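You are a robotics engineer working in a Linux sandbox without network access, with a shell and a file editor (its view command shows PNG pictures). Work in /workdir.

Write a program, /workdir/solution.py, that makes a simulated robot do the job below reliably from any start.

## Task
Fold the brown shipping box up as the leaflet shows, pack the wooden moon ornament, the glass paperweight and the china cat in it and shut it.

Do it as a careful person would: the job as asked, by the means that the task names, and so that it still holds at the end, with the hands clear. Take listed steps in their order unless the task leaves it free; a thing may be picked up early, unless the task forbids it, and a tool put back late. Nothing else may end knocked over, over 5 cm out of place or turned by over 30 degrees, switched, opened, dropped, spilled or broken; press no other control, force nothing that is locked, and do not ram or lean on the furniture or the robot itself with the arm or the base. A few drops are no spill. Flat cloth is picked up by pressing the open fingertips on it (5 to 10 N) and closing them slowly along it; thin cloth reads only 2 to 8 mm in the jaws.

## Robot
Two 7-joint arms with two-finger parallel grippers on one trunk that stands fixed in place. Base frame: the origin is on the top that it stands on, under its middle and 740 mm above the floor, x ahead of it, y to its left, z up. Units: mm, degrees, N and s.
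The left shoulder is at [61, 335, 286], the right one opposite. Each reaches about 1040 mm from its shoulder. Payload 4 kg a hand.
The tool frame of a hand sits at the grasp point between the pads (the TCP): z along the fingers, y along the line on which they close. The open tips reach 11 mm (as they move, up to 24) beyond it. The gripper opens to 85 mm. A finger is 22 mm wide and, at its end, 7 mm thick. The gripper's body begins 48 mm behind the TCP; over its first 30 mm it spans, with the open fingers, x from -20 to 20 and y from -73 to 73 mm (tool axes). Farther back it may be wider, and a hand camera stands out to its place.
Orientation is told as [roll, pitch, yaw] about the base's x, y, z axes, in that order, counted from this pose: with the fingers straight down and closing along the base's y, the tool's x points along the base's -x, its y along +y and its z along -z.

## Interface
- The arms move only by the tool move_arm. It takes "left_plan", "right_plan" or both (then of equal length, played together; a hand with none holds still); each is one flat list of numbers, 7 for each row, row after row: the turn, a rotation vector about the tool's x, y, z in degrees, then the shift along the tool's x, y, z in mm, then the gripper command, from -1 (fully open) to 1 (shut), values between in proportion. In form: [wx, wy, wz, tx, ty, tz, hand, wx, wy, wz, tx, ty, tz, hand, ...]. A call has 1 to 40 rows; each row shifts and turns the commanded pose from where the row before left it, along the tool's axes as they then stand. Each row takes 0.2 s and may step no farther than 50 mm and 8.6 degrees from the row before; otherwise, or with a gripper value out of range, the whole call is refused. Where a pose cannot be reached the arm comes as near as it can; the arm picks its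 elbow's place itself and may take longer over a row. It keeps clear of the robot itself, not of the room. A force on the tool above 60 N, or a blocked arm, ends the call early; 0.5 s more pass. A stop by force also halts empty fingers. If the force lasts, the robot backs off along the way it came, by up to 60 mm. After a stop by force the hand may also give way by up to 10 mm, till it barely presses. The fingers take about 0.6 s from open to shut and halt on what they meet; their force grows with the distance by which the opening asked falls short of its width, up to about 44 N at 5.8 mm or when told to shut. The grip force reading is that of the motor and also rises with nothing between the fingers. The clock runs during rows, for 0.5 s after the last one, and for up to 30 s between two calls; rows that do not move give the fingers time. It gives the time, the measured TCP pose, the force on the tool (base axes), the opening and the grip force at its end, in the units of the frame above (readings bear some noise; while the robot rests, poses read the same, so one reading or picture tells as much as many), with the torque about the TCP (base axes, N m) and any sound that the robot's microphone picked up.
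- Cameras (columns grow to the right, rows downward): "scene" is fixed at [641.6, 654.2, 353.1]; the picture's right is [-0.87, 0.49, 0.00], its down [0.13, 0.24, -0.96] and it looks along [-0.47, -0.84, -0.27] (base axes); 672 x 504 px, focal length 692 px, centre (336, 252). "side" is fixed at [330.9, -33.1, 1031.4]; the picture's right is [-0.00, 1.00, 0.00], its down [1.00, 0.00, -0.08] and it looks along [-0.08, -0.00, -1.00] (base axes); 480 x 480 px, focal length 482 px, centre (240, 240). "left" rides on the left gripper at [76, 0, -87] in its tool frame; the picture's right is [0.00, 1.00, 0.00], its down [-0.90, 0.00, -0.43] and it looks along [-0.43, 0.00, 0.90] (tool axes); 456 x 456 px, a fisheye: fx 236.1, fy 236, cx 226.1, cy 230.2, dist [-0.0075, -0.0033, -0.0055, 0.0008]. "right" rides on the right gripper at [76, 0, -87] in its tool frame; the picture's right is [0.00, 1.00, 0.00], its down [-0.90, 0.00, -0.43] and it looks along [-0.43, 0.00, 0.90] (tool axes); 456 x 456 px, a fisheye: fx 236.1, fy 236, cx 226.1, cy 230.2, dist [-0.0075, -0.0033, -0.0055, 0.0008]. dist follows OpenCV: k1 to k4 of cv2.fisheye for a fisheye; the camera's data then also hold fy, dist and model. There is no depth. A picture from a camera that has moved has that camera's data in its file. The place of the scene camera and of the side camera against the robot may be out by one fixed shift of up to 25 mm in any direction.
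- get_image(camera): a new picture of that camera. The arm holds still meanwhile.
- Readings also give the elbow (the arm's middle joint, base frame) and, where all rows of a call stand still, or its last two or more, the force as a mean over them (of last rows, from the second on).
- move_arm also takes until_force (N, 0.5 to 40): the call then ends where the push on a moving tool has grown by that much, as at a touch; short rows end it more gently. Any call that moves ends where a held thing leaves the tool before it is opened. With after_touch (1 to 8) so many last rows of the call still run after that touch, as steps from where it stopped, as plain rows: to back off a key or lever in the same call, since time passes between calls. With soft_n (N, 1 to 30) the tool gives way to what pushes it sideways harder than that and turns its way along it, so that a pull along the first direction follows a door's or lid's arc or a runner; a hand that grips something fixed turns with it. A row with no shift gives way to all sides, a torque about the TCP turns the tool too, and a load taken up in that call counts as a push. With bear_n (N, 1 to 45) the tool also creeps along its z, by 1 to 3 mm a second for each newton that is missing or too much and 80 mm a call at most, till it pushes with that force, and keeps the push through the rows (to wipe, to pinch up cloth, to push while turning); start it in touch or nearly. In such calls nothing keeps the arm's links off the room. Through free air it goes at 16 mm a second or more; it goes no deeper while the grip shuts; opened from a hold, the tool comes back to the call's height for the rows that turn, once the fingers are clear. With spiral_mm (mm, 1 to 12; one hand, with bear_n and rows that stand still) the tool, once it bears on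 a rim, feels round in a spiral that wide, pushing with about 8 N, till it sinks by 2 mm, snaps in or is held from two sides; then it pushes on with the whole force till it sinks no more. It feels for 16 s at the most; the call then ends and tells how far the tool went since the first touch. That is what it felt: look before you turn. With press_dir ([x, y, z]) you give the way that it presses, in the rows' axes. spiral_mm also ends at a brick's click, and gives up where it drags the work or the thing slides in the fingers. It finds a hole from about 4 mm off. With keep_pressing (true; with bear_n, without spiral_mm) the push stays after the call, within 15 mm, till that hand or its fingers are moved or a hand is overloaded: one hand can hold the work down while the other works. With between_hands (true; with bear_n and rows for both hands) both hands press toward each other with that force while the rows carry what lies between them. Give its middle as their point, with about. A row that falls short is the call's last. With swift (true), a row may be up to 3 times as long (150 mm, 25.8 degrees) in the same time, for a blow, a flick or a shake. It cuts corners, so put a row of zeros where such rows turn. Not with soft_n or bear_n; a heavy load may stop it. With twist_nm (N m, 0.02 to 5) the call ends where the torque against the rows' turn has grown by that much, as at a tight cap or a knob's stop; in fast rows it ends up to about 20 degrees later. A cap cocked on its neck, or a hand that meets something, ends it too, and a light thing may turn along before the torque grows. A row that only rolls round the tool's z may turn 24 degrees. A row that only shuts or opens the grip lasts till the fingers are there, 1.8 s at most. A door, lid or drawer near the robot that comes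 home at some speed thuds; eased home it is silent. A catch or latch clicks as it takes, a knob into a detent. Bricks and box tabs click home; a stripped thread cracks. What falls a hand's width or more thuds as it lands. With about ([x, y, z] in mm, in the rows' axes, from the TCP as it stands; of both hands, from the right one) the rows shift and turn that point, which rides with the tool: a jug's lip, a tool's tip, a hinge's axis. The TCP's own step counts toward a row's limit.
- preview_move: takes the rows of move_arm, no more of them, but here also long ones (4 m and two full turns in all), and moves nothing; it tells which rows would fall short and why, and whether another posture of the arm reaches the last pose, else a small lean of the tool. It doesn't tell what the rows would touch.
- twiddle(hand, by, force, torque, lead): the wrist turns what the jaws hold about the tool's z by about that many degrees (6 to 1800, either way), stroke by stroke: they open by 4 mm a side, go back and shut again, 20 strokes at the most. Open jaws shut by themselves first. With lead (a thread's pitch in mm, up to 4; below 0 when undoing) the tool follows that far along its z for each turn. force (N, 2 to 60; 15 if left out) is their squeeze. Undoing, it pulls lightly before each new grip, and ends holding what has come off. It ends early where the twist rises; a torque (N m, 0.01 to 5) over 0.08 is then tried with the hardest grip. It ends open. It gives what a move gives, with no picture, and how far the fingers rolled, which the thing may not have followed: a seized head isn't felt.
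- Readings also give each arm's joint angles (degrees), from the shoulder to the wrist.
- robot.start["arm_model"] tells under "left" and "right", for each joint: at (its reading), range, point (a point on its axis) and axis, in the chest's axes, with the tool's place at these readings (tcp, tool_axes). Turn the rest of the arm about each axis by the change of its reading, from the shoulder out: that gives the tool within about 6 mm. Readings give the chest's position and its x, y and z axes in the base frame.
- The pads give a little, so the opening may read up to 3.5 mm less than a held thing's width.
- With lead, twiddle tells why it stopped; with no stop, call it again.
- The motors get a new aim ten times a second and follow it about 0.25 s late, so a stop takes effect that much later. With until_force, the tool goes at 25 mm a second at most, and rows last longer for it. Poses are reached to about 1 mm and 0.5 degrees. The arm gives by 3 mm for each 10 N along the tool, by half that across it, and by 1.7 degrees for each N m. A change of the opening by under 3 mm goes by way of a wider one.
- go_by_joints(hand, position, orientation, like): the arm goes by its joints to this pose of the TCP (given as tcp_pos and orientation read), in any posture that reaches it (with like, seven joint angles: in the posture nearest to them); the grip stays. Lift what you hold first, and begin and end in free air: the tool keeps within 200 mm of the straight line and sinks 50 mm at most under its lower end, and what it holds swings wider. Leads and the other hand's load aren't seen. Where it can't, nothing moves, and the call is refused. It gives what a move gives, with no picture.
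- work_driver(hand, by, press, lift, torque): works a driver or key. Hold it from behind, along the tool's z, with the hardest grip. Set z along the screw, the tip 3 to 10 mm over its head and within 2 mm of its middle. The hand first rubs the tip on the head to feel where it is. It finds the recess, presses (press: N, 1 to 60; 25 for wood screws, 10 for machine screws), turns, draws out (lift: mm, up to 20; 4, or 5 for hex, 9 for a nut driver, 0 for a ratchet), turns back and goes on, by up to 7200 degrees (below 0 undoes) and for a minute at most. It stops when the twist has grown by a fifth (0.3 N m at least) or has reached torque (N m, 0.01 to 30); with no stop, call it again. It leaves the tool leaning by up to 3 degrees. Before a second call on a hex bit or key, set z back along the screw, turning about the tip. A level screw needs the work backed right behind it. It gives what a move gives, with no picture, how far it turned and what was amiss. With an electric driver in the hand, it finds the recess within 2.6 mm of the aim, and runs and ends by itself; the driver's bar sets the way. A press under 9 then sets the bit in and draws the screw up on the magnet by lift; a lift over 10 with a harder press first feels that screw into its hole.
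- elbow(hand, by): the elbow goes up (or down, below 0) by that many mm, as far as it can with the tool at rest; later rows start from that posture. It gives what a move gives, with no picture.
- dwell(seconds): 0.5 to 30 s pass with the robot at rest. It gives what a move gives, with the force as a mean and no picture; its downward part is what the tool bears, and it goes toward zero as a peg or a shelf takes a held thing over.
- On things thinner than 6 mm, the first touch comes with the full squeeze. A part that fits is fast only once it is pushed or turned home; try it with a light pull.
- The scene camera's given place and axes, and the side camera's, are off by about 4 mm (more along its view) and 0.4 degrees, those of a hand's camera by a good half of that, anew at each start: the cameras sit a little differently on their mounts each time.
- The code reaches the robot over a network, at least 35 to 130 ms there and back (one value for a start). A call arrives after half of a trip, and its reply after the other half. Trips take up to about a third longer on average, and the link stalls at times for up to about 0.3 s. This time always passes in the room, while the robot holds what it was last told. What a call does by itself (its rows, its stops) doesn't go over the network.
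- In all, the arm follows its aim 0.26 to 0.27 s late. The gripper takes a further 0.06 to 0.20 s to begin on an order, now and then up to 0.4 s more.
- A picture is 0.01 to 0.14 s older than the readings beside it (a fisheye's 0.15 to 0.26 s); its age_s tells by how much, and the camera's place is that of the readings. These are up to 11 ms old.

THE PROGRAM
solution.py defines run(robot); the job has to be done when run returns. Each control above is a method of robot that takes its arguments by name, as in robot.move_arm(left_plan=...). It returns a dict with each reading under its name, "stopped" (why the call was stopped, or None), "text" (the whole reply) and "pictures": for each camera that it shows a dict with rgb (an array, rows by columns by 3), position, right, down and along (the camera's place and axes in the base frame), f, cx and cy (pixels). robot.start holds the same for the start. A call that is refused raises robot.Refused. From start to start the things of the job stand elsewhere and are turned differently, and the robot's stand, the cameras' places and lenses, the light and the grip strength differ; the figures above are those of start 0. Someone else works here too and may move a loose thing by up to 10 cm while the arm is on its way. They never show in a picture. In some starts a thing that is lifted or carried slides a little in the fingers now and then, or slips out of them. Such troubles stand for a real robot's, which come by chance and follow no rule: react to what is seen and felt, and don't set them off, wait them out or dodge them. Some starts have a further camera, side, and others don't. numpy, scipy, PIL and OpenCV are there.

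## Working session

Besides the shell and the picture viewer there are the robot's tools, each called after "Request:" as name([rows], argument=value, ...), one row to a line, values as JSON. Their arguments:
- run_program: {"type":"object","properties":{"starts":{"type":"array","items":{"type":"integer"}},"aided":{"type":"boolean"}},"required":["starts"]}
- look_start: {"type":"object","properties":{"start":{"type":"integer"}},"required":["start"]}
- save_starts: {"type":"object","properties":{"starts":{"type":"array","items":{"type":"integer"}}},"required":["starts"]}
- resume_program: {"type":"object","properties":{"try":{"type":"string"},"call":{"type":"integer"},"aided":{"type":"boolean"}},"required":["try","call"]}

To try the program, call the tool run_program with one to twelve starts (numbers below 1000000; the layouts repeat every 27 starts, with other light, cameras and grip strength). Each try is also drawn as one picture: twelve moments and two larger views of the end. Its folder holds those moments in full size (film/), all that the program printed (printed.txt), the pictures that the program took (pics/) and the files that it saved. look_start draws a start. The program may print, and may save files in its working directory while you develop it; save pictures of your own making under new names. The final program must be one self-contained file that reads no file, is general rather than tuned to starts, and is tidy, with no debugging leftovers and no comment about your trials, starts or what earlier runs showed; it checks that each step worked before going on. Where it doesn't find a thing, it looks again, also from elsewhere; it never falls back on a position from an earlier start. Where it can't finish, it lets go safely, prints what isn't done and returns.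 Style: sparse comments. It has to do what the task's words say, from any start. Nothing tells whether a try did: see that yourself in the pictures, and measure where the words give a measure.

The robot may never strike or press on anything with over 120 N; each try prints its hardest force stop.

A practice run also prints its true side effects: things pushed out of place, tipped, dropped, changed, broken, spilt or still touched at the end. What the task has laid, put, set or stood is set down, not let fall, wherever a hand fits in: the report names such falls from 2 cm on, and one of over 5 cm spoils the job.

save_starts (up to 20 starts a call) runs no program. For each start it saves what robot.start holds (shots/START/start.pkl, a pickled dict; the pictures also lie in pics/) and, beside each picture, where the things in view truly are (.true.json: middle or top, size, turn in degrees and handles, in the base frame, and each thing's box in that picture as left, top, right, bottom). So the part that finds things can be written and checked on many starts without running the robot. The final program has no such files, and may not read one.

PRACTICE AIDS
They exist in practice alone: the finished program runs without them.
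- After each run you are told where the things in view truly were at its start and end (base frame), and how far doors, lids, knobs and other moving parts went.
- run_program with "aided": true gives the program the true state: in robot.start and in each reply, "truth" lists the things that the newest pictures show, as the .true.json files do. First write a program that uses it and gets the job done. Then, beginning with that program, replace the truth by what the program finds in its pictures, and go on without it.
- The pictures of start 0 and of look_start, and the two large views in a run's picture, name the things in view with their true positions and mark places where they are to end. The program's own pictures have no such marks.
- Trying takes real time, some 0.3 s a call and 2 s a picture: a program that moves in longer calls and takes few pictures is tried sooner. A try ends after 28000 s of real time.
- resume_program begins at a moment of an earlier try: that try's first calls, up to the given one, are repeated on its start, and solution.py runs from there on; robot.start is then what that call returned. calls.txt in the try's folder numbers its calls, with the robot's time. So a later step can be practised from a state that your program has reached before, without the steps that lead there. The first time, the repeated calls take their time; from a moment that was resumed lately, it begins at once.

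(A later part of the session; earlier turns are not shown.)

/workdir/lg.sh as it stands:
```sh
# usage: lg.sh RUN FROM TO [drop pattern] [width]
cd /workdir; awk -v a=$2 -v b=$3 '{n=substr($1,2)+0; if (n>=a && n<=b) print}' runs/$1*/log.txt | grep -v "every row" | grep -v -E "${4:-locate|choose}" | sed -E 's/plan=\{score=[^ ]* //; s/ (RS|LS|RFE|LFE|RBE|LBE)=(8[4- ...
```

```bash
cd /workdir && cat src/h_job.py
```

```text
class Slide(Step):
    """Slides the box through these places: by a standing wall, or else by pressing on the flat blank."""

    def __init__(self, box, places):
        self.box, self.places = box, places
        walls = {(s * (99 + 35 * cosd(box.angles['side' + tag])), y): abs(y) / 30 for s, tag in ((1, '+'), (-1, '-'))
                 for y in (0, 35, -35) if 68 < box.angles['side' + tag] < 112}
        if box.angles['inner'] > 80:
            walls |= {(x, -73): abs(x) / 40 for x in (0, 50, -50)}
        self.pinch, self.gap = bool(walls), 28 if walls else WIDE
        ways = styles(spot=walls or {(0, 0): .5, (0, 50): 0, (0, -50): 1, (0, 190): 3},
                      turn=any_yaw(180 if walls else 90), lean=tilts(15, 30, 42))
        self.work = Role(ways, self.path, gap=self.gap, with_box=False, bears=not walls)

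    def poses(self, way, places):
        yaw = way.turn + 90 * (self.pinch and way.spot[1] != -73)
        z, end = (30 + abs(way.lean) / 7, TIP) if self.pinch else (3 + abs(way.lean) / 5.5, OPEN_TIP)
        pose = reach_to((*way.spot, z), yaw, toward(yaw, way.lean), end=end)
        return [Frame(*place).pose(pose) for place in places]

    def path(self, way):
        poses = self.poses(way, [*self.places[:-1:2], self.places[-1]])
        return [raised_to(poses[0], HOVER), *poses, raised_to(poses[-1], HOVER)]

    def motion(self, job, arm, way):
        start, *path = self.poses(way, [job.box.place, *self.places[1:]])
        if self.pinch:
            job.move(arm, raised_to(start, 62), step=25, rest=1)
            if job.move(arm, start, step=5, until_force=5):
                raise Trouble('a finger came down on the wall')
            job.grip(arm, 0)
            if arm.gap > 1:
                job.move(arm, *path, step=15, spin=5.1)
                job.box = job.box.moved(self.places[-1])
            job.grip(arm, self.gap)
        else:
            job.touch(arm, start)
            job.press(arm, 7)
            job.press(arm, 7, between(arm.aim, [shifted(arm.aim, pose[0] - start[0]) for pose in path], 15))
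            job.box = job.box.moved((*self.places[-1, :2], job.box.yaw))


# The job

class Job(Hands):
    """Keeps track of the room, the box and the ornaments, and sees the steps through."""

    def __init__(self, robot):
        super().__init__(robot)
        self.room, self.ornaments, self.views = Room(), ornaments(), []
        self.box = self.former = self.outlook = None

    def note(self, *a, **k):
        pass

    def travel(self, goals):
        """Takes the hands to these poses by free ways, parking them first if they are in each other's way."""
        legs = [(arm, pose) for arm, pose in goals.items() if norm(pose[0] - arm.aim[0]) + norm(twist(pose[1], arm.aim[1])) > 2]
        for arm in self.arms.values():
            self.raise_elbow(arm)
        if not legs:
            return
        idle = [arm for arm in self.arms.values() if not arm.pressing and not arm.carrying]
        asides = [[(arm, spot)] for arm in idle for spot in parking(arm.side)]
        asides += [[(arm, parking(arm.side)[k]) for arm in arms] for k in (1, 0, 2) for arms in (idle, idle[::-1])]
        orders = [legs, legs[::-1]][:len(legs)] + [aside + sorted(goals.items(), key=lambda leg: leg[0] is aside[0][0]) for aside in asides if aside]
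        for order in orders:
            paths = self.routes(order, len(goals) == 2)
            if paths and self.follow(paths):
                return
        raise Trouble('there is no free way for the hands')

    def routes(self, legs, paired):
        """The paths for these moves, one after another. Hands that are meant to work together may end up close."""
        poses, spheres = {arm: arm.aim for arm in self.arms.values()}, {arm: arm.spheres() for arm in self.arms.values()}
        card, paths = self.box.raised() if self.box else (), []
        for k, (arm, pose) in enumerate(legs, 1):
            gap, other = arm.gap if arm.carrying else max(arm.opening, arm.gap), spheres[self.arms[-arm.side]]
            margin, *there = self.room.margin(arm.side, *pose, gap)
            if margin < LEAST - 6 or arms_apart(*there, *other) < (LEAST - 6 if paired and k == len(legs) else 12):
                return None
            paths.append((arm, route(arm.side, poses[arm], pose, gap, self.room, card, other, arm.carrying)))
            if not paths[-1][1]:
                return None
            poses[arm], spheres[arm] = pose, there
        return paths

    def follow(self, paths):
        """Plays the paths, two of them at once where the arms stay well apart. Returns whether they could be followed."""
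        if len(paths) == 2 and paths[0][0] is not paths[1][0]:
            count = max(len(path) for _, path in paths)
            spheres = [arm_at(arm.side, *stacked(path + path[-1:] * (count - len(path))), max(arm.gap, arm.opening))[:2] for arm, path in paths]
            if arms_apart(*spheres[0], *spheres[1]).min() > 18:
                self.walk(dict(paths))
        return all(self.walk({arm: path}) for arm, path in paths)

    def walk(self, paths):
        """Uses the paths up in stretches, which are short where an elbow is near a wall. Returns whether they were in reach."""
        while paths := {arm: path for arm, path in paths.items() if path}:
            elbows = np.vstack([elbow_of(arm_at(arm.side, *stacked(path[:14]), 0)[0]) for arm, path in paths.items()])
            count = int(np.clip((self.room.from_things(elbows).min() - 65) / 8, 3, 14))
            stretches = {arm: between(arm.aim, path[:count]) for arm, path in paths.items()}
            if not self.reaches(stretches):
                return False
            self.play(stretches, rest=1)
            for arm, path in paths.items():
                del path[:count]
                self.raise_elbow(arm)
        return True

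    def clear_of(self, arm, poses):
        """A parking place for the other hand that leaves this arm free at these poses."""
        rated = PARKED[-arm.side].rate(-arm.side, None, self.room, self.arms[-arm.side])
        gaps = arms_apart(rated.centres, rated.radii, *arm_at(arm.side, *stacked(poses), WIDE)[:2]).min(1)
        return parking(-arm.side)[(np.minimum(rated.margins, gaps - 20) - rated.costs).argmax()]

    def hold(self, arm, pose, force):
        """Presses the box down and sees where that has left it."""
        if abs(self.touch(arm, self.box.pose(pose), above=12) - 1) > 8:
            raise Trouble('the holding hand met something unexpected')
        self.press(arm, force)
        if self.locate(self.look()) > 25:
            raise Trouble('the box has shifted')

    def put_down(self, arm):
        """Lowers whatever a hand still holds till it stands, and opens."""
        if arm.carrying and arm.gap > 25:
            self.move(arm, shifted(arm.aim, (2 - tip_of(arm.aim)[2]) * UP), step=5, until_force=3)
        arm.carrying = False
        self.grip(arm, max(60, min(arm.gap + 14, WIDE)))

    def views_from(self, arm, pose):
        if self.room.margin(arm.side, *pose, arm.gap)[0] > 25:
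            try:
                self.travel({arm: pose})
            except Trouble:
                return
            yield self.look(arm)

    def survey(self):
        """Finds the blank and the ornaments, learns the cameras' mounts from the blank and maps the room."""
        for arm in self.arms.values():
            arm.opening = 0
        self.play({arm: between(arm.aim, [raised_to(arm.aim, 330)]) for arm in self.arms.values()})
        views, match = [], 0
        for k, (x, y, yaw) in enumerate(((370, 200, 0), (330, 150, -90), (300, 110, -170), (430, 150, -130), (380, 290, -130))):
            if k < 3 or match < .55:
                self.travel({arm: reach_to((x, y * side, 330), yaw * side) for side, arm in self.arms.items()})
                views += self.look()
            if k >= 2 and match < .55:
                learn_colours(views[2:])
                match, self.box = find_box(views, Box(0, 0, 0))
        if match < .4:
            raise Trouble('the flat box is nowhere in sight')
        learn_colours(views, self.box)
        self.box = fit_box(views, self.box, {}, calibrate=True)[0]
        self.take_stock(views)
        side = 1 if cosd(self.box.yaw) > 0 else -1
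        for x, y, yaw in ((370, 420, -90), (130, 660, 0)):
            views += next(self.views_from(self.arms[side], reach_to((x, y * side, 330), yaw * side)), [])
        self.box = fit_box(views, self.box, {}, calibrate=True, reaches=(5, 4))[0]
        self.take_stock(views)

    def take_stock(self, views):
        for ornament in self.ornaments:
            match, place = find_ornament(views, ornament, self.box, self.off_the_card)
            ornament.place = fit_ornament(views, ornament, place)[1] if match > .25 else None
        self.room.map(views, self.box, [ornament.place.origin for ornament in self.ornaments if ornament.place])

    def off_the_card(self, points):
        return np.abs((self.box.local(points)[..., :2] - (0, 65)) / (130, 230)).max(-1) > 1

    def update_room(self, but=None):
        self.room.set_loose([ornament.place.origin for ornament in self.ornaments
                             if ornament.place and not ornament.packed and ornament is not but])

    def sight(self, ornament, views):
        """Updates an ornament's place from views that should show it; it may have been moved or dropped."""
        last = ornament.place
        share, ornament.place = fit_ornament(views, ornament, last)
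        if share < .55:
            match, place = find_ornament(views, ornament, self.box, lambda points: norm(points - last.origin) < 170)
            share, ornament.place = fit_ornament(views, ornament, place) if match > .2 else (0, None)
        self.note('sight', name=ornament.name, share=share, place=ornament.place)
        if share < .4:
            ornament.place = None
        return ornament.place

    def search(self, ornament):
        side = 1 if cosd(self.box.yaw) > 0 else -1
        arm = self.arms[side]
        for x, y, yaw in ((330, 150, -90), (300, 110, -170), (370, 420, -90), (130, 660, 0), (370, 420, 170)):
            for views in self.views_from(arm, reach_to((x, y * side, 330), yaw * side)):
                match, place = find_ornament(views, ornament, self.box)
                if match > .4:
                    ornament.place = fit_ornament(views, ornament, place)[1]
                    return ornament.place
        raise Trouble(f'the {ornament.name} is nowhere in sight')

    def locate(self, views, far=False):
        """Fits the box to new views. Returns how far it is from where it was thought to be."""
        before, self.former, self.views = self.box, self.box.place, views
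        loose = {name: 5 for name, angle in before.angles.items() if abs(angle) > 3}
        box, share = fit_box(views, before, loose)
        if share < .5 or far:
            other, better = fit_box(views, find_box(views, before, before.yaw + np.arange(-36, 37, 3))[1], loose)
            box, share = (other, better) if better > share + .05 else (box, share)
        self.note('locate', box=box, share=share)
        if share < .25:
            raise Trouble('the box is not where it was')
        self.box = box
        return norm((box.place - before.place) * (1, 1, 2))

    def choose(self, options):
        """Which of these sets of crease angles the last views agree with best. The box takes it on.

        A fit of the wrong shape pulls the place off, so the place before the last fit is tried too.
        """
        boxes = [self.box.folded(angles).moved(place) for angles in options for place in (self.box.place, self.former)]
        scores = [sum(view.agreement(box) for view in self.views)
                  - sum(abs(angle - self.box.angles[name]) for name, angle in box.angles.items()) for box in boxes]
        self.note('choose', scores=np.array(scores) - max(scores))
        self.box = boxes[np.argmax(scores)]
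        self.locate(self.views)
        return np.argmax(scores) // 2

    def measure(self, panel, angles):
        self.choose([{panel: angle} for angle in (self.box.angles[panel], *angles)])
        return self.box.angles[panel]

    def begin(self, plan, work, help, opening):
        """Brings the hands to where their courses start. Returns whether the arms can follow these."""
        worker, helper = self.arms[plan.side], self.arms[-plan.side]
        courses = {helper: help or [parking(-plan.side)[plan.help.spot]], worker: work}
        worker.opening, helper.opening = opening, 0
        self.travel({arm: course[0] for arm, course in courses.items()})
        if self.locate(self.look()) > 15:
            raise Trouble('the box was moved')
        return self.reaches({arm: between(arm.aim, course) for arm, course in courses.items()})

    def lift_hands(self, first):
        """Lifts one hand after the other, slanting away from the other arm if that is in the way."""
        for side, slant in product((first, -first), (0, 45)):
            arm = self.arms[side]
            if arm.pressing or tip_of(arm.aim)[2] < HOVER - 15:
                away = unit((arm.aim[0] - self.arms[-side].aim[0]) * (1, 1, 0))
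                with suppress(Trouble):
                    self.lift(arm, HOVER, slant * away)

    def slide_toward(self, place):
        """Slides the box as far toward a place as one hand can take it in one go."""
        way = Slides(self.box, self.room).way_to(place)
        counts = () if way is None else sorted({max(2, round(len(way) * share)) for share in (1, .8, .6, .4, .2, 0)}, reverse=True)
        legs = [Slide(self.box, way[:count]) for count in counts]
        for wanted in (8, LEAST):
            for slide in legs:
                plan = arrange(slide, self.box, self.room, self.arms)
                if plan.margin > wanted and self.begin(plan, slide.path(plan.work), [], slide.gap):
                    self.note('slide', place=place, stop=slide.places[-1], plan=plan)
                    slide.motion(self, self.arms[plan.side], plan.work)
                    self.lift(self.arms[plan.side], HOVER + 50)
                    self.locate(self.look(), far=True)
                    return True
        return False

    def spare_spot(self, ornament):
        """A free spot within easy reach, as far from the middle of the table as it needs to be."""
        spots = vec(*product(range(int(self.room.rear) + 70, int(self.room.front) - 70, 30), range(-720, 721, 30), [8]))
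        self.update_room(ornament)
        free = np.minimum(self.room.distance(spots), cKDTree(self.box.cloud()).query(spots)[0])
        reach = np.max([self.room.margin(side, *stacked([reach_to(spot, yaw) for spot in spots]), WIDE)[0]
                        for side in self.arms for yaw in (-90, 0, 90, 180)], 0)
        self.update_room()
        value = np.minimum(norm(spots - (200, 0, 0)), 520) - norm(spots - ornament.place.origin) / 5
        return spots[(value + 10 * (np.minimum(free, 65) + np.minimum(reach, AMPLE))).argmax(), :2]

    def take_measure(self, groups, limit):
        """Where the box can slide, and the least room that the steps will lack if the best is made of that."""
        if not self.outlook:
            for step in sum(groups, []):
                step.consider(self)
            self.outlook = Outlook(self.room)
        slides = Slides(self.box, self.room)
        cells = np.bincount(cell_of(slides.places[slides.lengths < np.inf]), minlength=len(PLACES)) > 0
        return slides, self.outlook.lack(groups, cells, limit)

    def clear_the_way(self, groups):
        """Sets the ornaments aside if they stand where the folding needs the room."""
        near = [thing for thing in self.ornaments if thing.place and norm(thing.place.origin - 200 * X) < 440]
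        if near and self.take_measure(groups, 2)[1] >= 2:
            for thing in sorted(near, key=lambda thing: -norm(thing.place.origin)):
                for _ in range(3):
                    if self.worked(lambda: SetAside(thing, self.spare_spot(thing)).attempt(self)):
                        break

    def make_room(self, groups):
        """Picks the next step, sliding the box to a better place first if it needs one."""
        def here():
            return min((self.outlook.lack_from(groups, step, self.box.place, limit), -self.outlook.prospect(step, self.box.place), k)
                       for k, step in enumerate(groups[0]))

        slides, least = self.take_measure(groups, 4 * Outlook.HOPELESS)
        limit = least + 40
        options = self.outlook.targets(groups, slides, limit)[:4] if here()[0] > least + 5 else []
        self.note('options', step=groups[0][0].name, least=least, now=here()[0], best=options[:1])
        for place, lack in options:
            count = 0
            while here()[0] > lack + 2.5 and count < 7 and self.slide_toward(place):
                count += 1
                if norm(offset(self.box.place, place) * slides.free * (1, 1, 2)) < 6:
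                    break
            if count:
                break
        return groups[0][here()[2]]

    def worked(self, action):
        """Whether an action worked. After any trouble the robot looks again."""
        try:
            return action()
        except Trouble as trouble:
            print(f'Looking again, as {trouble}.')
            self.recover()
            return False

    def advance(self, groups):
        """One go at one of the next steps, which is taken off the list if it has worked."""
        step = self.make_room(groups)
        done = self.worked(lambda: step.attempt(self))
        if done:
            groups[0].remove(step)
            groups[:] = filter(None, groups)
        elif step.set_back(self):
            groups.insert(0, [step.former])
        return done

    def work_through(self, groups):
        self.clear_the_way(groups)
        failures = Counter()
        while groups:
            step = groups[0][0]
            failures[step] += not self.worked(lambda: self.advance(groups))
            if failures[step] == 6:
                raise Trouble('repeated tries failed')

    def withdraw(self):
        for arm in self.arms.values():
            if arm.carrying or arm.gap > arm.opening + 1:
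                self.put_down(arm)
        self.lift_hands(1 if self.arms[-1].pressing else -1)
        self.travel({arm: reach_to((330, 170 * side, 330), -100 * side) for side, arm in self.arms.items()})

    def recover(self):
        try:
            self.withdraw()
            self.locate(self.look(), far=True)
        except Trouble as trouble:
            print(f'While looking again: {trouble}.')


def run(robot):
    job, groups = Job(robot), None
    try:
        job.survey()
        groups = all_steps(job.ornaments)
        job.work_through(groups)
        print('The box is folded, packed and shut.')
    except Trouble as trouble:
        left = ', '.join(step.name for group in groups for step in group) if groups else 'the whole job'
        print(f'Stopped, as {trouble}. Not done: {left}.')
    try:
        job.withdraw()
    except Trouble as trouble:
        print(f'The hands could not be drawn back, as {trouble}.')
```

```bash
cd /workdir && cat dev/patch.py build.py; sh lg.sh 075_start64 0 2000 | cut -c1-220
```

```text
# ---- development only ----
import pickle as _pickle, time as _time, builtins as _builtins, traceback as _tb
_LOG = open('log.txt', 'a')
_TRACE = open('trace.txt', 'a')
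_B = 'brown shipping box'
_SHORT = {'right side':'RS','left side':'LS','right front ear':'RFE','left front ear':'LFE','right back ear':'RBE','left back ear':'LBE','front wall':'FW','wall top':'WT','inner wall':'IW','back wall':'BW','lid':'LID','lid flap':'FL','right lid wing':'RW','left lid wing':'LW'}
_MINE = dict(zip(['side+','side-','front ear+','front ear-','back ear+','back ear-','front','rim','inner','back','lid','flap','wing+','wing-'], _SHORT.values()))
_S = SimpleNamespace(truth={}, calls=0, time=0, looks=0, job=None)
def _take(r):
    t = r.get('truth') or ()
    for x in (t['things'] if isinstance(t, dict) else t): _S.truth[x['name']] = x
def _fmt(v):
    if isinstance(v, Box): return '[%.0f %.0f %.1f' % tuple(v.place) + ''.join(f' {k}={v.angles[n]:.0f}' for n, k in _MINE.items() if abs(v.angles[n]) > .7) + ']'
    if isinstance(v, Frame): return '[%.0f %.0f %.0f]' % (*v.origin[:2], v.yaw)
    if isinstance(v, SimpleNamespace): return '{' + ' '.join(f'{k}={_fmt(x)}' for k, x in vars(v).items() if k != 'cost') + '}'
    if isinstance(v, (float, np.floating)): return f'{v:.2f}' if abs(v) < 1 else f'{v:.1f}' if abs(v) < 60 else f'{v:.0f}'
    if isinstance(v, (tuple, list, np.ndarray)): return '(' + ','.join(f'{x:.0f}' if isinstance(x, (float, np.floating)) else _fmt(x) for x in v) + ')'
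    return str(v)
def _log(*a):
    _LOG.write(f'#{_S.calls} {_S.time:.0f}s ' + ' '.join(map(str, a)) + '\n'); _LOG.flush()
def print(*a):
    _log('PRINT', *a); _builtins.print(*a)
def _true():
    t = _S.truth.get(_B)
    if not t: return ''
    H = {_SHORT[n[19:]]: u['now'] for n, u in _S.truth.items() if n.startswith(_B) and 'now' in u and n[19:] in _SHORT}
    return 'TRUE [%.0f %.0f %.1f' % (*t['centre'][:2], t['yaw']) + (f" tilt={t['tilt']}" if t['tilt'] else '') + ''.join(f' {k}={H[k]:.0f}' for k in _SHORT.values() if abs(H.get(k, 0)) > .7) + ']'
def _note(self, tag, **k):
    extra = ''
    if tag in ('locate', 'tuck', 'roll', 'push', 'rim', 'shut', 'survey', 'upright'): extra = _true()
    if tag == 'sight' and k['name'] in _S.truth: t = _S.truth[k['name']]; extra = f"TRUE {t['centre']} {t['yaw']} {t['tilt']}"
    _log(tag, *[f'{n}={_fmt(v)}' for n, v in k.items()], extra)
Job.note = _note
_call = Hands.call
def _logged_call(self, control, **a):
    r = _call(self, control, **a)
    _S.job = self; _S.calls += control != 'preview_move' or 1; _S.time = r.get('time_s', _S.time)
    _take(r)
    if 'left_tcp_pos' in r and control != 'get_image':
        _TRACE.write(repr([_S.calls, control] + [[r[f'{n}_{k}'] for k in ('tcp_pos', 'orientation', 'elbow', 'joint angles', 'contact_force', 'finger_gap')] for n in ('left', 'right')]) + '\n'); _TRACE.flush()
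    if r.get('stopped') and 'changed by as much' not in r['stopped']: _log('STOP', r['stopped'])
    for l in r['text'].split('\n'):
        if l.startswith('heard') or (re.search('short|reach', l) and not re.search('stopped|every row is in reach', l) and max([m for _, m in shortfalls({'text': l})] or [99]) > 3): _log(control, l[:260])
    return r
Hands.call = _logged_call
_look = Hands.look
def _saved_look(self, *arms):
    views = _look(self, *arms); _S.looks += 1
    pics = [(dict(v.lens, rgb=cv2.imencode('.png', v.lens['rgb'])[1]), [a.name for a in self.arms.values() if a.camera is v.camera][0], v.camera.mount, np.r_[v.camera.table, v.camera.card], np.packbits(v.clear)) for v in views]
    box = self.box and (self.box.place, self.box.angles)
    _pickle.dump(dict(pics=pics, box=box, truth=dict(_S.truth), call=_S.calls, poses={a.name: a.pose for a in self.arms.values()}), open('look%03d.pkl' % _S.calls, 'wb'))
    return views
Hands.look = _saved_look
def _saved_attempt(step, self):
    state = dict(box=(self.box.place, self.box.angles), step=step.name, clicks=self.clicks, cams={s: (a.camera.mount, np.r_[a.camera.table, a.camera.card]) for s, a in self.arms.items()},
                 things=[(o.place and (*o.place.origin[:2], o.place.yaw), o.packed) for o in self.ornaments], arms={s: (a.aim, a.opening, a.pressing) for s, a in self.arms.items()})
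    _pickle.dump(state, open('state%03d.pkl' % _S.calls, 'wb'))
    ok = type(step)._attempt(step, self); _log('DONE' if ok else 'FAILED', step.name, _fmt(self.box), _true()); return ok
for _c in (Step, Carry): _c._attempt, _c.attempt = _c.attempt, _saved_attempt
_survey = Job.survey
def _saved_survey(self):
    _survey(self)
    self.note('survey', box=self.box, front=self.room.front, things=[o.place for o in self.ornaments], true=[_S.truth.get(o.name, {}).get('centre', ()) for o in self.ornaments])
    _pickle.dump(dict(things=np.clip(self.room.things / 2 + 20, 0, 255).astype(np.uint8), off=40, rear=self.room.rear, front=self.room.front, box=self.box.place, ornaments=[o.place and (*o.place.origin[:2], o.place.yaw) for o in self.ornaments]), open('room.pkl', 'wb'))
Job.survey = _saved_survey
_run = run
def run(robot):
    _take(robot.start)
    try: _run(robot)
    except Exception: _log('CRASH', _tb.format_exc()); raise
    _log('END', _true(), 'cpu', round(_time.process_time()))
_all_steps = all_steps
def all_steps(things):
    return _all_steps(things)[:globals().get('GROUPS')]
"""python3 build.py [dev] -> solution.py"""
import sys, glob
text = '\n\n'.join(open(f).read().rstrip('\n') + '\n' for f in sorted(glob.glob('/workdir/src/*.py')))
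for extra in sys.argv[1:]:
    text += open(f'/workdir/dev/{extra}.py').read()
open('/workdir/solution.py', 'w').write(text)
compile(text, 'solution.py', 'exec')
print(len(text.split('\n')), 'lines')
#26 42s survey box=[59 -169 193.7] front=565 things=([203 -512 50],[88 -598 4],[-12 -582 160]) true=((203,-507,14),(90,-595,16),(-13,-582,14)) TRUE [60 -170 -166.0]
#26 42s options step=right side up least=0 now=0 best=() 
#26 42s plan step=left side up margin=16.3 side=1 work={along=0 yaw=0 tilt=0} help={spot=(60,-0) yaw=0 lean=(14,-14)}} 
#54 106s edge beyond=-4.1 give=14.7 ground=0.18 force=20.8 
#64 126s DONE left side up [58 -168 194.1 LFE=-21 LBE=-23] TRUE [58 -169 -166.0 LFE=-18 LBE=-18]
#64 126s options step=right side up least=0 now=7.8 best=(((20,-140,0),0)) 
#78 160s slide place=(20,-140,0) stop=(40,-80,80) margin=17.9 side=1 work={spot=(-97,0) turn=0 lean=-15} help={spot=0}} 
#101 200s slide place=(20,-140,0) stop=(40,-80,50) margin=20.0 side=-1 work={spot=(-99,0) turn=0 lean=30} help={spot=0}} 
#114 217s slide place=(20,-140,0) stop=(20,-100,40) margin=20.0 side=-1 work={spot=(-99,0) turn=0 lean=15} help={spot=0}} 
#127 234s slide place=(20,-140,0) stop=(20,-140,0) margin=13.0 side=-1 work={spot=(-99,-35) turn=0 lean=15} help={spot=0}} 
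#135 246s plan step=right side up margin=19.9 side=1 work={along=0 yaw=0 tilt=0} help={spot=(-60,-45) yaw=180 lean=(-14,14)}} 
#152 268s edge beyond=-3.4 give=14.4 ground=-0.02 force=21.3 
#162 288s DONE right side up [17 -136 1.2 RFE=-26 LFE=-16 RBE=-22 LBE=-14] TRUE [17 -135 1.0 RFE=-19 LFE=-17 RBE=-19 LBE=-18]
#162 288s options step=right front ear in least=0 now=0 best=() 
#162 288s plan step=right front ear in margin=17.8 side=1 work={yaw=0 lean=(14,0)} help={spot=(0,30) yaw=270 lean=(-20,0)}} 
#176 310s ear force=(0,-0,0) 
#177 311s move_arm left(row 1: the arm would meet the robot's body; short by 8.0 mm and 0.0 degrees)
#178 312s move_arm left(row 1: the arm would meet the robot's body; short by 20.0 mm and 0.0 degrees)
#178 312s PRINT While right front ear in: a pose was out of reach.
#179 313s move_arm left(row 1: the arm would meet the robot's body; short by 10.0 mm and 0.0 degrees)
#184 317s FAILED right front ear in [16 -136 0.9 RFE=11 LFE=-19 RBE=-19 LBE=-18] TRUE [17 -135 1.0 RFE=11 LFE=-17 RBE=-19 LBE=-18]
#184 317s options step=right front ear in least=0 now=0 best=() 
#184 317s plan step=right front ear in margin=20.0 side=1 work={yaw=0 lean=(26,0)} help={spot=(0,30) yaw=270 lean=(-20,0)}} 
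#197 336s ear force=(0,-0,-0) 
#201 348s upright force=(3,-0,0) TRUE [16 -135 1.0 RFE=97 LFE=-17 RBE=-19 LBE=-18]
#208 356s DONE right front ear in [16 -135 0.8 RFE=101 LFE=-19 RBE=-20 LBE=-18] TRUE [16 -135 1.0 RFE=97 LFE=-17 RBE=-19 LBE=-18]
#208 356s options step=left front ear in least=0 now=0 best=() 
#208 356s plan step=left front ear in margin=20.0 side=-1 work={yaw=180 lean=(-26,0)} help={spot=(0,30) yaw=0 lean=(14,-14)}} 
#223 379s ear force=(-1,-0,-0) 
#227 390s upright force=(-6,-2,-0) TRUE [18 -136 2.0 RFE=97 LFE=95 RBE=-19 LBE=-17]
#234 398s DONE left front ear in [20 -137 1.9 RFE=101 LFE=101 RBE=-17 LBE=-18] TRUE [19 -136 2.0 RFE=97 LFE=95 RBE=-19 LBE=-17]
#234 398s options step=right back ear in least=0 now=9.5 best=(((15,-150,20),0)) 
#248 433s slide place=(15,-150,20) stop=(15,-150,20) margin=20.0 side=1 work={spot=(98,0) turn=180 lean=0} help={spot=1}} 
#256 445s plan step=left back ear in margin=19.1 side=-1 work={yaw=180 lean=(-14,0)} help={spot=(0,-30) yaw=0 lean=(20,0)}} 
#263 461s preview_move right(row 5: the arm would meet the robot's body; short by 25.0 mm and 4.0 degrees; other)
#276 476s ear force=(-1,-0,0) 
#280 487s upright force=(-5,1,0) TRUE [15 -149 19.0 RFE=97 LFE=95 RBE=-19]
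#287 495s DONE left back ear in [16 -149 18.8 RFE=101 LFE=100 RBE=-16 LBE=82] TRUE [15 -149 19.0 RFE=97 LFE=95 RBE=-19]
#287 495s options step=right back ear in least=0 now=40 best=(((60,-180,350),0)) 
#300 527s slide place=(60,-180,350) stop=(60,-180,-10) margin=20.0 side=1 work={spot=(100,35) turn=180 lean=0} help={spot=0}} 
#308 540s plan step=right back ear in margin=20.0 side=-1 work={yaw=180 lean=(10,10)} help={spot=(0,220) yaw=90 lean=(14,14)}} 
#325 564s ear force=(1,0,-0) 
#329 576s upright force=(4,-2,0) TRUE [57 -178 -11.0 tilt=1 RFE=97 LFE=95]
#336 584s DONE right back ear in [57 -179 -10.5 RFE=101 LFE=102 RBE=80 LBE=83] TRUE [56 -178 -11.0 RFE=97 LFE=95]
#336 584s options step=raising the front least=0 now=40 best=(((80,-105,40),0)) 
#346 604s slide place=(80,-105,40) stop=(80,-105,40) margin=16.5 side=1 work={spot=(100,35) turn=180 lean=0} help={spot=0}} 
#354 617s plan step=raising the front margin=16.5 side=1 work={hand=1 yaw=-90 lean=0} help={spot=(-45,20) yaw=180 lean=(-14,14)}} 
#378 652s front edge y=-166 force=6.4 push=6.9 ground=0.31 
#390 670s DONE raising the front [83 -103 40.3 RFE=101 LFE=101 RBE=83 FW=47 WT=1 IW=1] TRUE [80 -102 40.0 RFE=97 LFE=95 FW=47 WT=1 IW=1]
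#390 670s options step=rolling the front over least=0 now=40 best=(((80,-150,62),0)) 
#400 696s slide place=(80,-150,62) stop=(80,-150,62) margin=20.0 side=1 work={spot=(98,0) turn=180 lean=0} help={spot=0}} 
#408 708s plan step=rolling the front over margin=18.4 side=1 work={x=15 yaw=-90 tilt=0} help={spot=(0,100) yaw=90 lean=(-14,14)}} 
#425 732s roll at=(-186,8) force=(0,0,-0) TRUE [80 -150 62.0 RFE=97 LFE=95 FW=46 WT=1 IW=1]
#426 736s roll at=(-126,8) force=(-0,-1,1) TRUE [80 -150 62.0 RFE=97 LFE=95 FW=68 WT=2 IW=2]
#427 740s roll at=(-30,68) force=(1,-36,19) TRUE [71 -145 62.0 tilt=13 LS=83 RFE=155 LFE=118 RBE=95 FW=93 WT=13 IW=1 BW=13]
#428 742s roll at=(-36,50) force=(-0,-38,13) TRUE [66 -142 62.0 tilt=3 LS=82 RFE=155 LFE=115 RBE=109 FW=93 WT=20 IW=1 BW=3]
#429 744s roll at=(-35,42) force=(-4,-38,10) TRUE [61 -141 61.0 LS=82 RFE=155 LFE=115 RBE=119 FW=93 WT=23 IW=1]
#431 748s roll at=(-30,55) force=(-1,-1,3) TRUE [61 -142 60.0 RFE=113 LFE=108 RBE=97 FW=92 WT=70 IW=10]
#436 752s DONE rolling the front over [67 -146 60.1 RFE=102 LFE=101 RBE=83 FW=42 WT=95 IW=10] TRUE [66 -146 60.0 RFE=97 LFE=95 FW=53 WT=34 IW=1]
#436 752s options step=locking the front least=0 now=0 best=() 
#436 752s plan step=locking the front margin=20.0 side=1 work={x=0 yaw=0 tilt=12} help={spot=(0,100) yaw=180 lean=(-14,14)}} 
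#449 778s roll at=(-86,34) force=(1,-3,0) gap=42.5 TRUE [66 -146 60.0 tilt=5 RFE=97 LFE=95 FW=85 WT=34 IW=1 BW=5]
#451 781s roll at=(-62,50) force=(1,-5,0) gap=43.4 TRUE [65 -146 60.0 tilt=10 RFE=99 LFE=95 RBE=98 FW=91 WT=34 IW=1 BW=10]
#452 784s roll at=(-38,47) force=(0,-5,2) gap=44.0 TRUE [66 -146 60.0 LS=82 RFE=110 LFE=104 FW=92 WT=53 IW=4]
#453 785s roll at=(-39,35) force=(-1,-0,5) gap=44.7 TRUE [66 -146 60.0 RFE=101 LFE=102 FW=91 WT=68 IW=8]
#454 787s roll at=(-43,18) force=(-2,1,6) gap=46.0 TRUE [66 -146 60.0 RFE=97 LFE=98 FW=86 WT=79 IW=8]
#455 789s roll at=(-49,5) force=(-2,-1,8) gap=46.0 TRUE [66 -146 60.0 FW=77 WT=91 IW=8]
#456 790s roll at=(-53,4) force=(-2,0,9) gap=45.4 TRUE [66 -146 60.0 FW=76 WT=91 IW=8]
#457 796s roll at=(-57,4) force=(-2,0,9) gap=45.4 TRUE [66 -146 60.0 FW=76 WT=92 IW=8]
#458 798s roll at=(-68,6) force=(-4,1,6) gap=45.4 TRUE [66 -146 60.0 FW=76 WT=92 IW=8]
#459 799s roll at=(-68,6) force=(-4,1,6) gap=45.4 TRUE [66 -146 60.0 FW=76 WT=92 IW=8]
#460 800s roll at=(-68,11) force=(-5,0,0) gap=45.4 TRUE [66 -146 60.0 FW=78 WT=91 IW=8]
#461 802s STOP stopped in row 3 (left hand): the held thing left the tool; the commanded pose is now the measured one
#463 805s PRINT While locking the front: the inner wall would not come to the front.
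#468 809s FAILED locking the front [66 -147 59.6 RFE=102 LFE=101 RBE=83 FW=56 WT=45 IW=10] TRUE [66 -146 60.0 FW=53 WT=54 IW=2]
#468 809s options step=locking the front least=0 now=0 best=() 
#468 809s plan step=locking the front margin=20.0 side=1 work={x=15 yaw=0 tilt=12} help={spot=(0,100) yaw=180 lean=(-14,14)}} 
#481 836s roll at=(-86,34) force=(-1,-2,0) gap=42.3 TRUE [66 -147 60.0 tilt=2 FW=90 WT=53 IW=2 BW=2]
#483 840s roll at=(-62,50) force=(1,-6,1) gap=43.8 TRUE [65 -146 60.0 tilt=9 RFE=94 LFE=94 RBE=96 FW=91 WT=53 IW=2 BW=9]
#484 842s roll at=(-38,47) force=(1,-3,2) gap=42.6 TRUE [66 -147 60.0 RFE=100 LFE=100 FW=91 WT=74 IW=3]
#485 844s roll at=(-39,35) force=(0,-1,4) gap=43.1 TRUE [66 -147 60.0 RFE=98 LFE=98 FW=91 WT=92 IW=6]
#486 846s roll at=(-43,18) force=(1,5,7) gap=44.9 TRUE [66 -147 60.0 FW=89 WT=98 IW=34]
#487 848s roll at=(-49,5) force=(-2,8,7) gap=46.0 TRUE [66 -147 60.0 FW=89 WT=98 IW=59]
#488 849s roll at=(-53,4) force=(-1,13,10) gap=44.6 TRUE [66 -147 60.0 FW=89 WT=98 IW=60]
#489 851s roll at=(-57,4) force=(-1,12,10) gap=44.6 TRUE [66 -147 60.0 FW=89 WT=98 IW=60]
#490 852s roll at=(-68,6) force=(-2,13,8) gap=44.6 TRUE [66 -147 60.0 FW=89 WT=98 IW=60]
#491 853s roll at=(-68,6) force=(-2,13,8) gap=44.2 TRUE [66 -147 60.0 FW=89 WT=97 IW=61]
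#492 855s roll at=(-68,11) force=(1,12,10) gap=39.5 TRUE [67 -147 60.0 FW=89 WT=97 IW=61]
#494 859s PRINT While locking the front: the inner wall would not come to the front.
#499 864s FAILED locking the front [66 -148 59.6 RFE=103 LFE=101 RBE=83 FW=54 WT=51 IW=42] TRUE [66 -147 60.0 FW=53 WT=57 IW=34]
#499 864s options step=locking the front least=0 now=0 best=() 
#499 864s plan step=locking the front margin=20.0 side=1 work={x=-15 yaw=0 tilt=12} help={spot=(0,100) yaw=180 lean=(-14,14)}} 
#510 888s roll at=(-86,34) force=(-0,-2,0) gap=42.4 TRUE [67 -147 60.0 tilt=2 FW=86 WT=57 IW=34 BW=2]
#512 892s roll at=(-62,50) force=(-0,-5,1) gap=44.1 TRUE [66 -146 60.0 tilt=8 RFE=94 LFE=94 FW=91 WT=57 IW=34 BW=8]
#513 894s roll at=(-38,47) force=(0,-1,0) gap=43.4 TRUE [67 -147 60.0 RFE=97 LFE=95 FW=80 WT=64 IW=35]
#514 896s roll at=(-39,35) force=(-1,-0,1) gap=43.0 TRUE [67 -147 60.0 RFE=96 LFE=94 FW=82 WT=73 IW=42]
#515 897s roll at=(-43,18) force=(-0,2,3) gap=43.0 TRUE [67 -147 60.0 FW=86 WT=81 IW=56]
#516 899s roll at=(-49,5) force=(-0,2,2) gap=43.0 TRUE [67 -147 60.0 FW=88 WT=97 IW=58]
#517 900s roll at=(-53,4) force=(1,4,2) gap=36.5 TRUE [67 -147 60.0 FW=89 WT=97 IW=61]
#518 902s roll at=(-57,4) force=(2,7,5) gap=29.3 TRUE [67 -147 60.0 FW=89 WT=97 IW=61]
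#519 903s roll at=(-68,6) force=(0,3,7) gap=9.3 TRUE [68 -148 60.0 FW=90 WT=71 IW=110]
#520 904s roll at=(-68,6) force=(1,3,6) gap=9.3 TRUE [68 -148 60.0 FW=90 WT=71 IW=109]
#524 910s move_arm heard: click, click
#529 916s rim z=49.8 force=(-1,9,27) clicks=2 TRUE [68 -148 60.0 FW=89 WT=83 IW=96]
#534 921s DONE locking the front [69 -148 59.7 RFE=103 LFE=101 RBE=83 FW=89 WT=89 IW=90] TRUE [68 -148 60.0 FW=89 WT=84 IW=95]
#534 921s options step=right wing least=0 now=40 best=(((435,250,90),0)) 
#547 957s slide place=(435,250,90) stop=(140,80,100) margin=19.6 side=-1 work={spot=(98,0) turn=180 lean=0} help={spot=0}} 
#568 991s slide place=(435,250,90) stop=(435,250,90) margin=8.8 side=1 work={spot=(-99,0) turn=180 lean=0} help={spot=0}} 
#577 1011s plan step=left wing margin=20.0 side=-1 work={along=0 yaw=180 tilt=0} help={spot=(45,162) yaw=270 lean=(-0,-20)}} 
#594 1032s edge beyond=-1.9 give=11.1 ground=0.08 force=20.4 
#603 1045s DONE left wing [436 252 89.4 RFE=103 LFE=101 FW=91 WT=86 IW=90 LW=46] TRUE [434 251 89.0 FW=89 WT=84 IW=95 RW=1 LW=46]
#603 1045s options step=right wing least=0 now=0 best=() 
#603 1045s plan step=flap margin=20.0 side=-1 work={along=40 yaw=0 tilt=12} help={spot=(-0,140) yaw=270 lean=(-0,-20)}} 
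#621 1072s edge beyond=-3.9 give=17.9 ground=1.0 force=20.3 
#631 1092s FAILED flap [442 257 91.0 RS=94 RFE=103 LFE=101 FW=91 WT=86 IW=90 FL=12 LW=48] TRUE [440 255 91.0 FW=89 WT=84 IW=95 FL=12 RW=1 LW=46]
#631 1092s options step=right wing least=0 now=0 best=() 
#631 1092s plan step=flap margin=20.0 side=-1 work={along=40 yaw=180 tilt=12} help={spot=(-0,140) yaw=0 lean=(14,-14)}} 
#652 1125s edge beyond=-4.7 give=14.6 ground=1.0 force=19.5 
#662 1146s DONE flap [442 259 92.2 RFE=103 LFE=101 FW=89 WT=86 IW=90 FL=104 LW=46] TRUE [444 259 92.0 FW=89 WT=84 IW=95 FL=100 RW=1 LW=46]
#662 1146s options step=right wing least=0 now=0 best=() 
#662 1146s plan step=right wing margin=15.9 side=1 work={along=-20 yaw=180 tilt=-12} help={spot=(-45,207) yaw=270 lean=(-20,0)}} 
#683 1176s edge beyond=-3.6 give=9.4 ground=1.1 force=35.1 
#692 1189s DONE right wing [446 259 91.4 RFE=103 LFE=101 RBE=83 LBE=83 FW=89 WT=86 IW=90 FL=101 RW=53 LW=47] TRUE [445 259 91.0 FW=89 WT=84 IW=95 FL=100 RW=51 LW=46]
#692 1189s options step=lifting the lid least=0 now=0 best=() 
#692 1189s plan step=lifting the lid margin=20.0 side=-1 work={x=-35 yaw=0 tilt=-14} help={spot=(35,-20) yaw=0 lean=(0,0)}} 
#723 1236s DONE lifting the lid [441 259 91.2 RFE=103 LFE=101 RBE=83 FW=83 WT=84 IW=90 BW=7 FL=106 RW=51 LW=45] TRUE [447 259 91.0 FW=89 WT=84 IW=95 BW=8 LID=-1 FL=95 RW=51 LW=46]
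#723 1236s options step=raising the back least=0 now=1.4 best=() 
#723 1236s plan step=raising the back margin=14.3 side=-1 work={x=-35 yaw=90 tilt=-14 lean=7} help={spot=(35,-20) yaw=270 lean=(0,0)}} 
#747 1276s DONE raising the back [449 259 91.1 RFE=103 LFE=101 RBE=83 FW=87 WT=82 IW=90 BW=43 FL=103 RW=53 LW=49] TRUE [449 259 91.0 FW=89 WT=84 IW=95 BW=42 FL=95 RW=51 LW=46]
#747 1276s options step=packing the wooden moon ornament least=0 now=0 best=() 
#747 1276s carry margin=20.0 side=-1 work={yaw=180 lean=12} help={spot=1}} yaw=270 
#756 1297s sight name=wooden moon ornament share=0.87 place=[202 -505 46] TRUE [203.0, -507.0, 14.0] 47.0 0
#758 1299s sight name=wooden moon ornament share=0.89 place=[201 -506 48] TRUE [203.0, -507.0, 14.0] 47.0 0
#760 1304s grasp gap=47.9 force=(0,-0,0) 
#769 1322s STOP stopped in row 7 (right hand): the force on the tool passed its limit at 60 N (the readings are from after the stop); the commanded pose is now the measured one
#769 1322s PRINT While packing the wooden moon ornament: stopped in row 7 (right hand): the force on the tool passed its limit at 60 N (the readings are from after the stop); the commanded p
#773 1324s sight name=wooden moon ornament share=0 place=None TRUE [470.0, 108.0, 274.0] 3.0 29
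#773 1324s FAILED packing the wooden moon ornament [448 259 91.4 RFE=103 LFE=101 RBE=83 FW=89 WT=81 IW=90 BW=43 FL=98 RW=55 LW=48] TRUE [449 259 91.0 FW=89 WT=84 IW=95 BW=42 FL=95 RW=51 LW=4
#773 1324s options step=packing the wooden moon ornament least=0 now=0 best=() 
#775 1342s move_arm heard: thud
#782 1350s carry margin=6.2 side=-1 work={yaw=180 lean=24} help={spot=1}} yaw=270 
#789 1359s sight name=wooden moon ornament share=0.78 place=[119 265 72] TRUE [119.0, 255.0, 24.0] -32.0 90
#789 1359s carry margin=1.7 side=-1 work={yaw=180 lean=12} help={spot=1}} yaw=270 
#792 1362s preview_move right(row 2: the arm would meet the other arm; short by 4.0 mm and 1.0 degrees; no clear posture reaches the last pose from here; it does with the tool turned by [14.
#794 1363s sight name=wooden moon ornament share=0.69 place=[110 257 34] TRUE [119.0, 255.0, 24.0] -32.0 90
#794 1363s carry margin=5.0 side=-1 work={yaw=180 lean=12} help={spot=1}} yaw=270 
#800 1368s sight name=wooden moon ornament share=0.73 place=[118 263 74] TRUE [119.0, 255.0, 24.0] -32.0 90
#800 1368s carry margin=1.7 side=-1 work={yaw=180 lean=12} help={spot=1}} yaw=270 
#804 1372s preview_move right(row 1: the arm would meet the robot's body; short by 4.0 mm and 0.0 degrees; no clear posture reaches the last pose from here; it does with the tool turned by [
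#805 1373s move_arm right(row 1: the arm would meet the robot's body; short by 7.0 mm and 1.0 degrees)
#806 1374s move_arm right(row 1: the arm would meet the robot's body; short by 5.0 mm and 1.0 degrees)
#807 1374s sight name=wooden moon ornament share=0.69 place=[116 261 56] TRUE [119.0, 255.0, 24.0] -32.0 90
#807 1374s PRINT Looking again, as it was not where it was last seen.
#808 1375s move_arm right(row 1: the arm would meet the other arm; short by 23.0 mm and 0.0 degrees)
#809 1376s move_arm right(row 1: the arm would meet the other arm; short by 25.0 mm and 0.0 degrees)
#819 1385s options step=packing the wooden moon ornament least=0 now=4.9 best=() 
#819 1385s carry margin=4.3 side=-1 work={yaw=180 lean=12} help={spot=1}} yaw=270 
#827 1406s sight name=wooden moon ornament share=0.66 place=[115 259 42] TRUE [119.0, 255.0, 24.0] -32.0 90
#829 1407s sight name=wooden moon ornament share=0.73 place=[114 264 26] TRUE [119.0, 255.0, 24.0] -32.0 90
#831 1412s grasp gap=27.8 force=(1,0,2) 
#831 1412s PRINT While packing the wooden moon ornament: the fingers missed it.
#835 1416s sight name=wooden moon ornament share=0.63 place=[115 257 26] TRUE [120.0, 256.0, 24.0] -136.0 90
#835 1416s FAILED packing the wooden moon ornament [450 260 91.3 RFE=103 LFE=101 RBE=83 FW=92 WT=81 IW=90 BW=42 FL=96 RW=54 LW=50] TRUE [449 259 91.0 FW=89 WT=84 IW=95 BW=42 FL=95 RW=51 LW=4
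#835 1416s options step=packing the wooden moon ornament least=0 now=1.8 best=() 
#835 1416s carry margin=7.4 side=-1 work={yaw=180 lean=12} help={spot=1}} yaw=270 
#841 1431s sight name=wooden moon ornament share=0.67 place=[116 258 36] TRUE [120.0, 256.0, 24.0] -136.0 90
#843 1432s sight name=wooden moon ornament share=0.65 place=[114 261 22] TRUE [120.0, 256.0, 24.0] -136.0 90
#845 1437s grasp gap=28.0 force=(-0,0,2) 
#845 1437s PRINT While packing the wooden moon ornament: the fingers missed it.
#847 1441s move_arm right(row 4: the arm would meet the other arm; short by 12.0 mm and 0.0 degrees)
#850 1442s sight name=wooden moon ornament share=0.64 place=[111 255 22] TRUE [119.0, 253.0, 24.0] 65.0 90
#850 1442s FAILED packing the wooden moon ornament [450 259 91.3 RFE=102 LFE=101 RBE=83 FW=92 WT=81 IW=90 BW=42 FL=95 RW=53 LW=50] TRUE [449 259 91.0 FW=89 WT=84 IW=95 BW=42 FL=95 RW=51 LW=4
#850 1442s options step=packing the wooden moon ornament least=0 now=2.7 best=() 
#850 1442s carry margin=6.6 side=-1 work={yaw=180 lean=12} help={spot=1}} yaw=270 
#853 1455s sight name=wooden moon ornament share=0.66 place=[113 254 36] TRUE [119.0, 253.0, 24.0] 65.0 90
#855 1457s sight name=wooden moon ornament share=0.64 place=[111 256 22] TRUE [119.0, 253.0, 24.0] 65.0 90
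#857 1462s grasp gap=27.9 force=(1,0,1) 
#857 1462s PRINT While packing the wooden moon ornament: the fingers missed it.
#861 1465s sight name=wooden moon ornament share=0.62 place=[115 256 52] TRUE [115.0, 251.0, 24.0] -142.0 90
#861 1465s FAILED packing the wooden moon ornament [450 259 91.4 RFE=102 LFE=100 RBE=83 FW=92 WT=81 IW=90 BW=42 FL=93 RW=53 LW=50] TRUE [449 259 91.0 FW=89 WT=84 IW=95 BW=42 FL=95 RW=51 LW=4
#861 1465s options step=packing the wooden moon ornament least=0 now=1.4 best=() 
#861 1465s carry margin=7.9 side=-1 work={yaw=180 lean=12} help={spot=1}} yaw=270 
#867 1480s sight name=wooden moon ornament share=0.64 place=[113 254 42] TRUE [115.0, 251.0, 24.0] -142.0 90
#869 1482s sight name=wooden moon ornament share=0.62 place=[109 252 28] TRUE [115.0, 251.0, 24.0] -142.0 90
#871 1487s grasp gap=28.0 force=(0,-0,2) 
#871 1487s PRINT While packing the wooden moon ornament: the fingers missed it.
#875 1491s sight name=wooden moon ornament share=0.63 place=[110 250 28] TRUE [116.0, 250.0, 24.0] -139.0 90
#875 1491s FAILED packing the wooden moon ornament [450 260 91.3 RFE=102 LFE=100 RBE=83 FW=92 WT=81 IW=90 BW=42 FL=92 RW=54 LW=51] TRUE [449 259 91.0 FW=89 WT=84 IW=95 BW=42 FL=95 RW=51 LW=4
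#875 1491s PRINT Stopped, as repeated tries failed. Not done: packing the wooden moon ornament, packing the glass paperweight, packing the china cat, lid, tucking the wings in, shutting the 
#883 1502s END TRUE [449 259 91.0 FW=89 WT=84 IW=95 BW=42 FL=95 RW=51 LW=46] cpu 353
```

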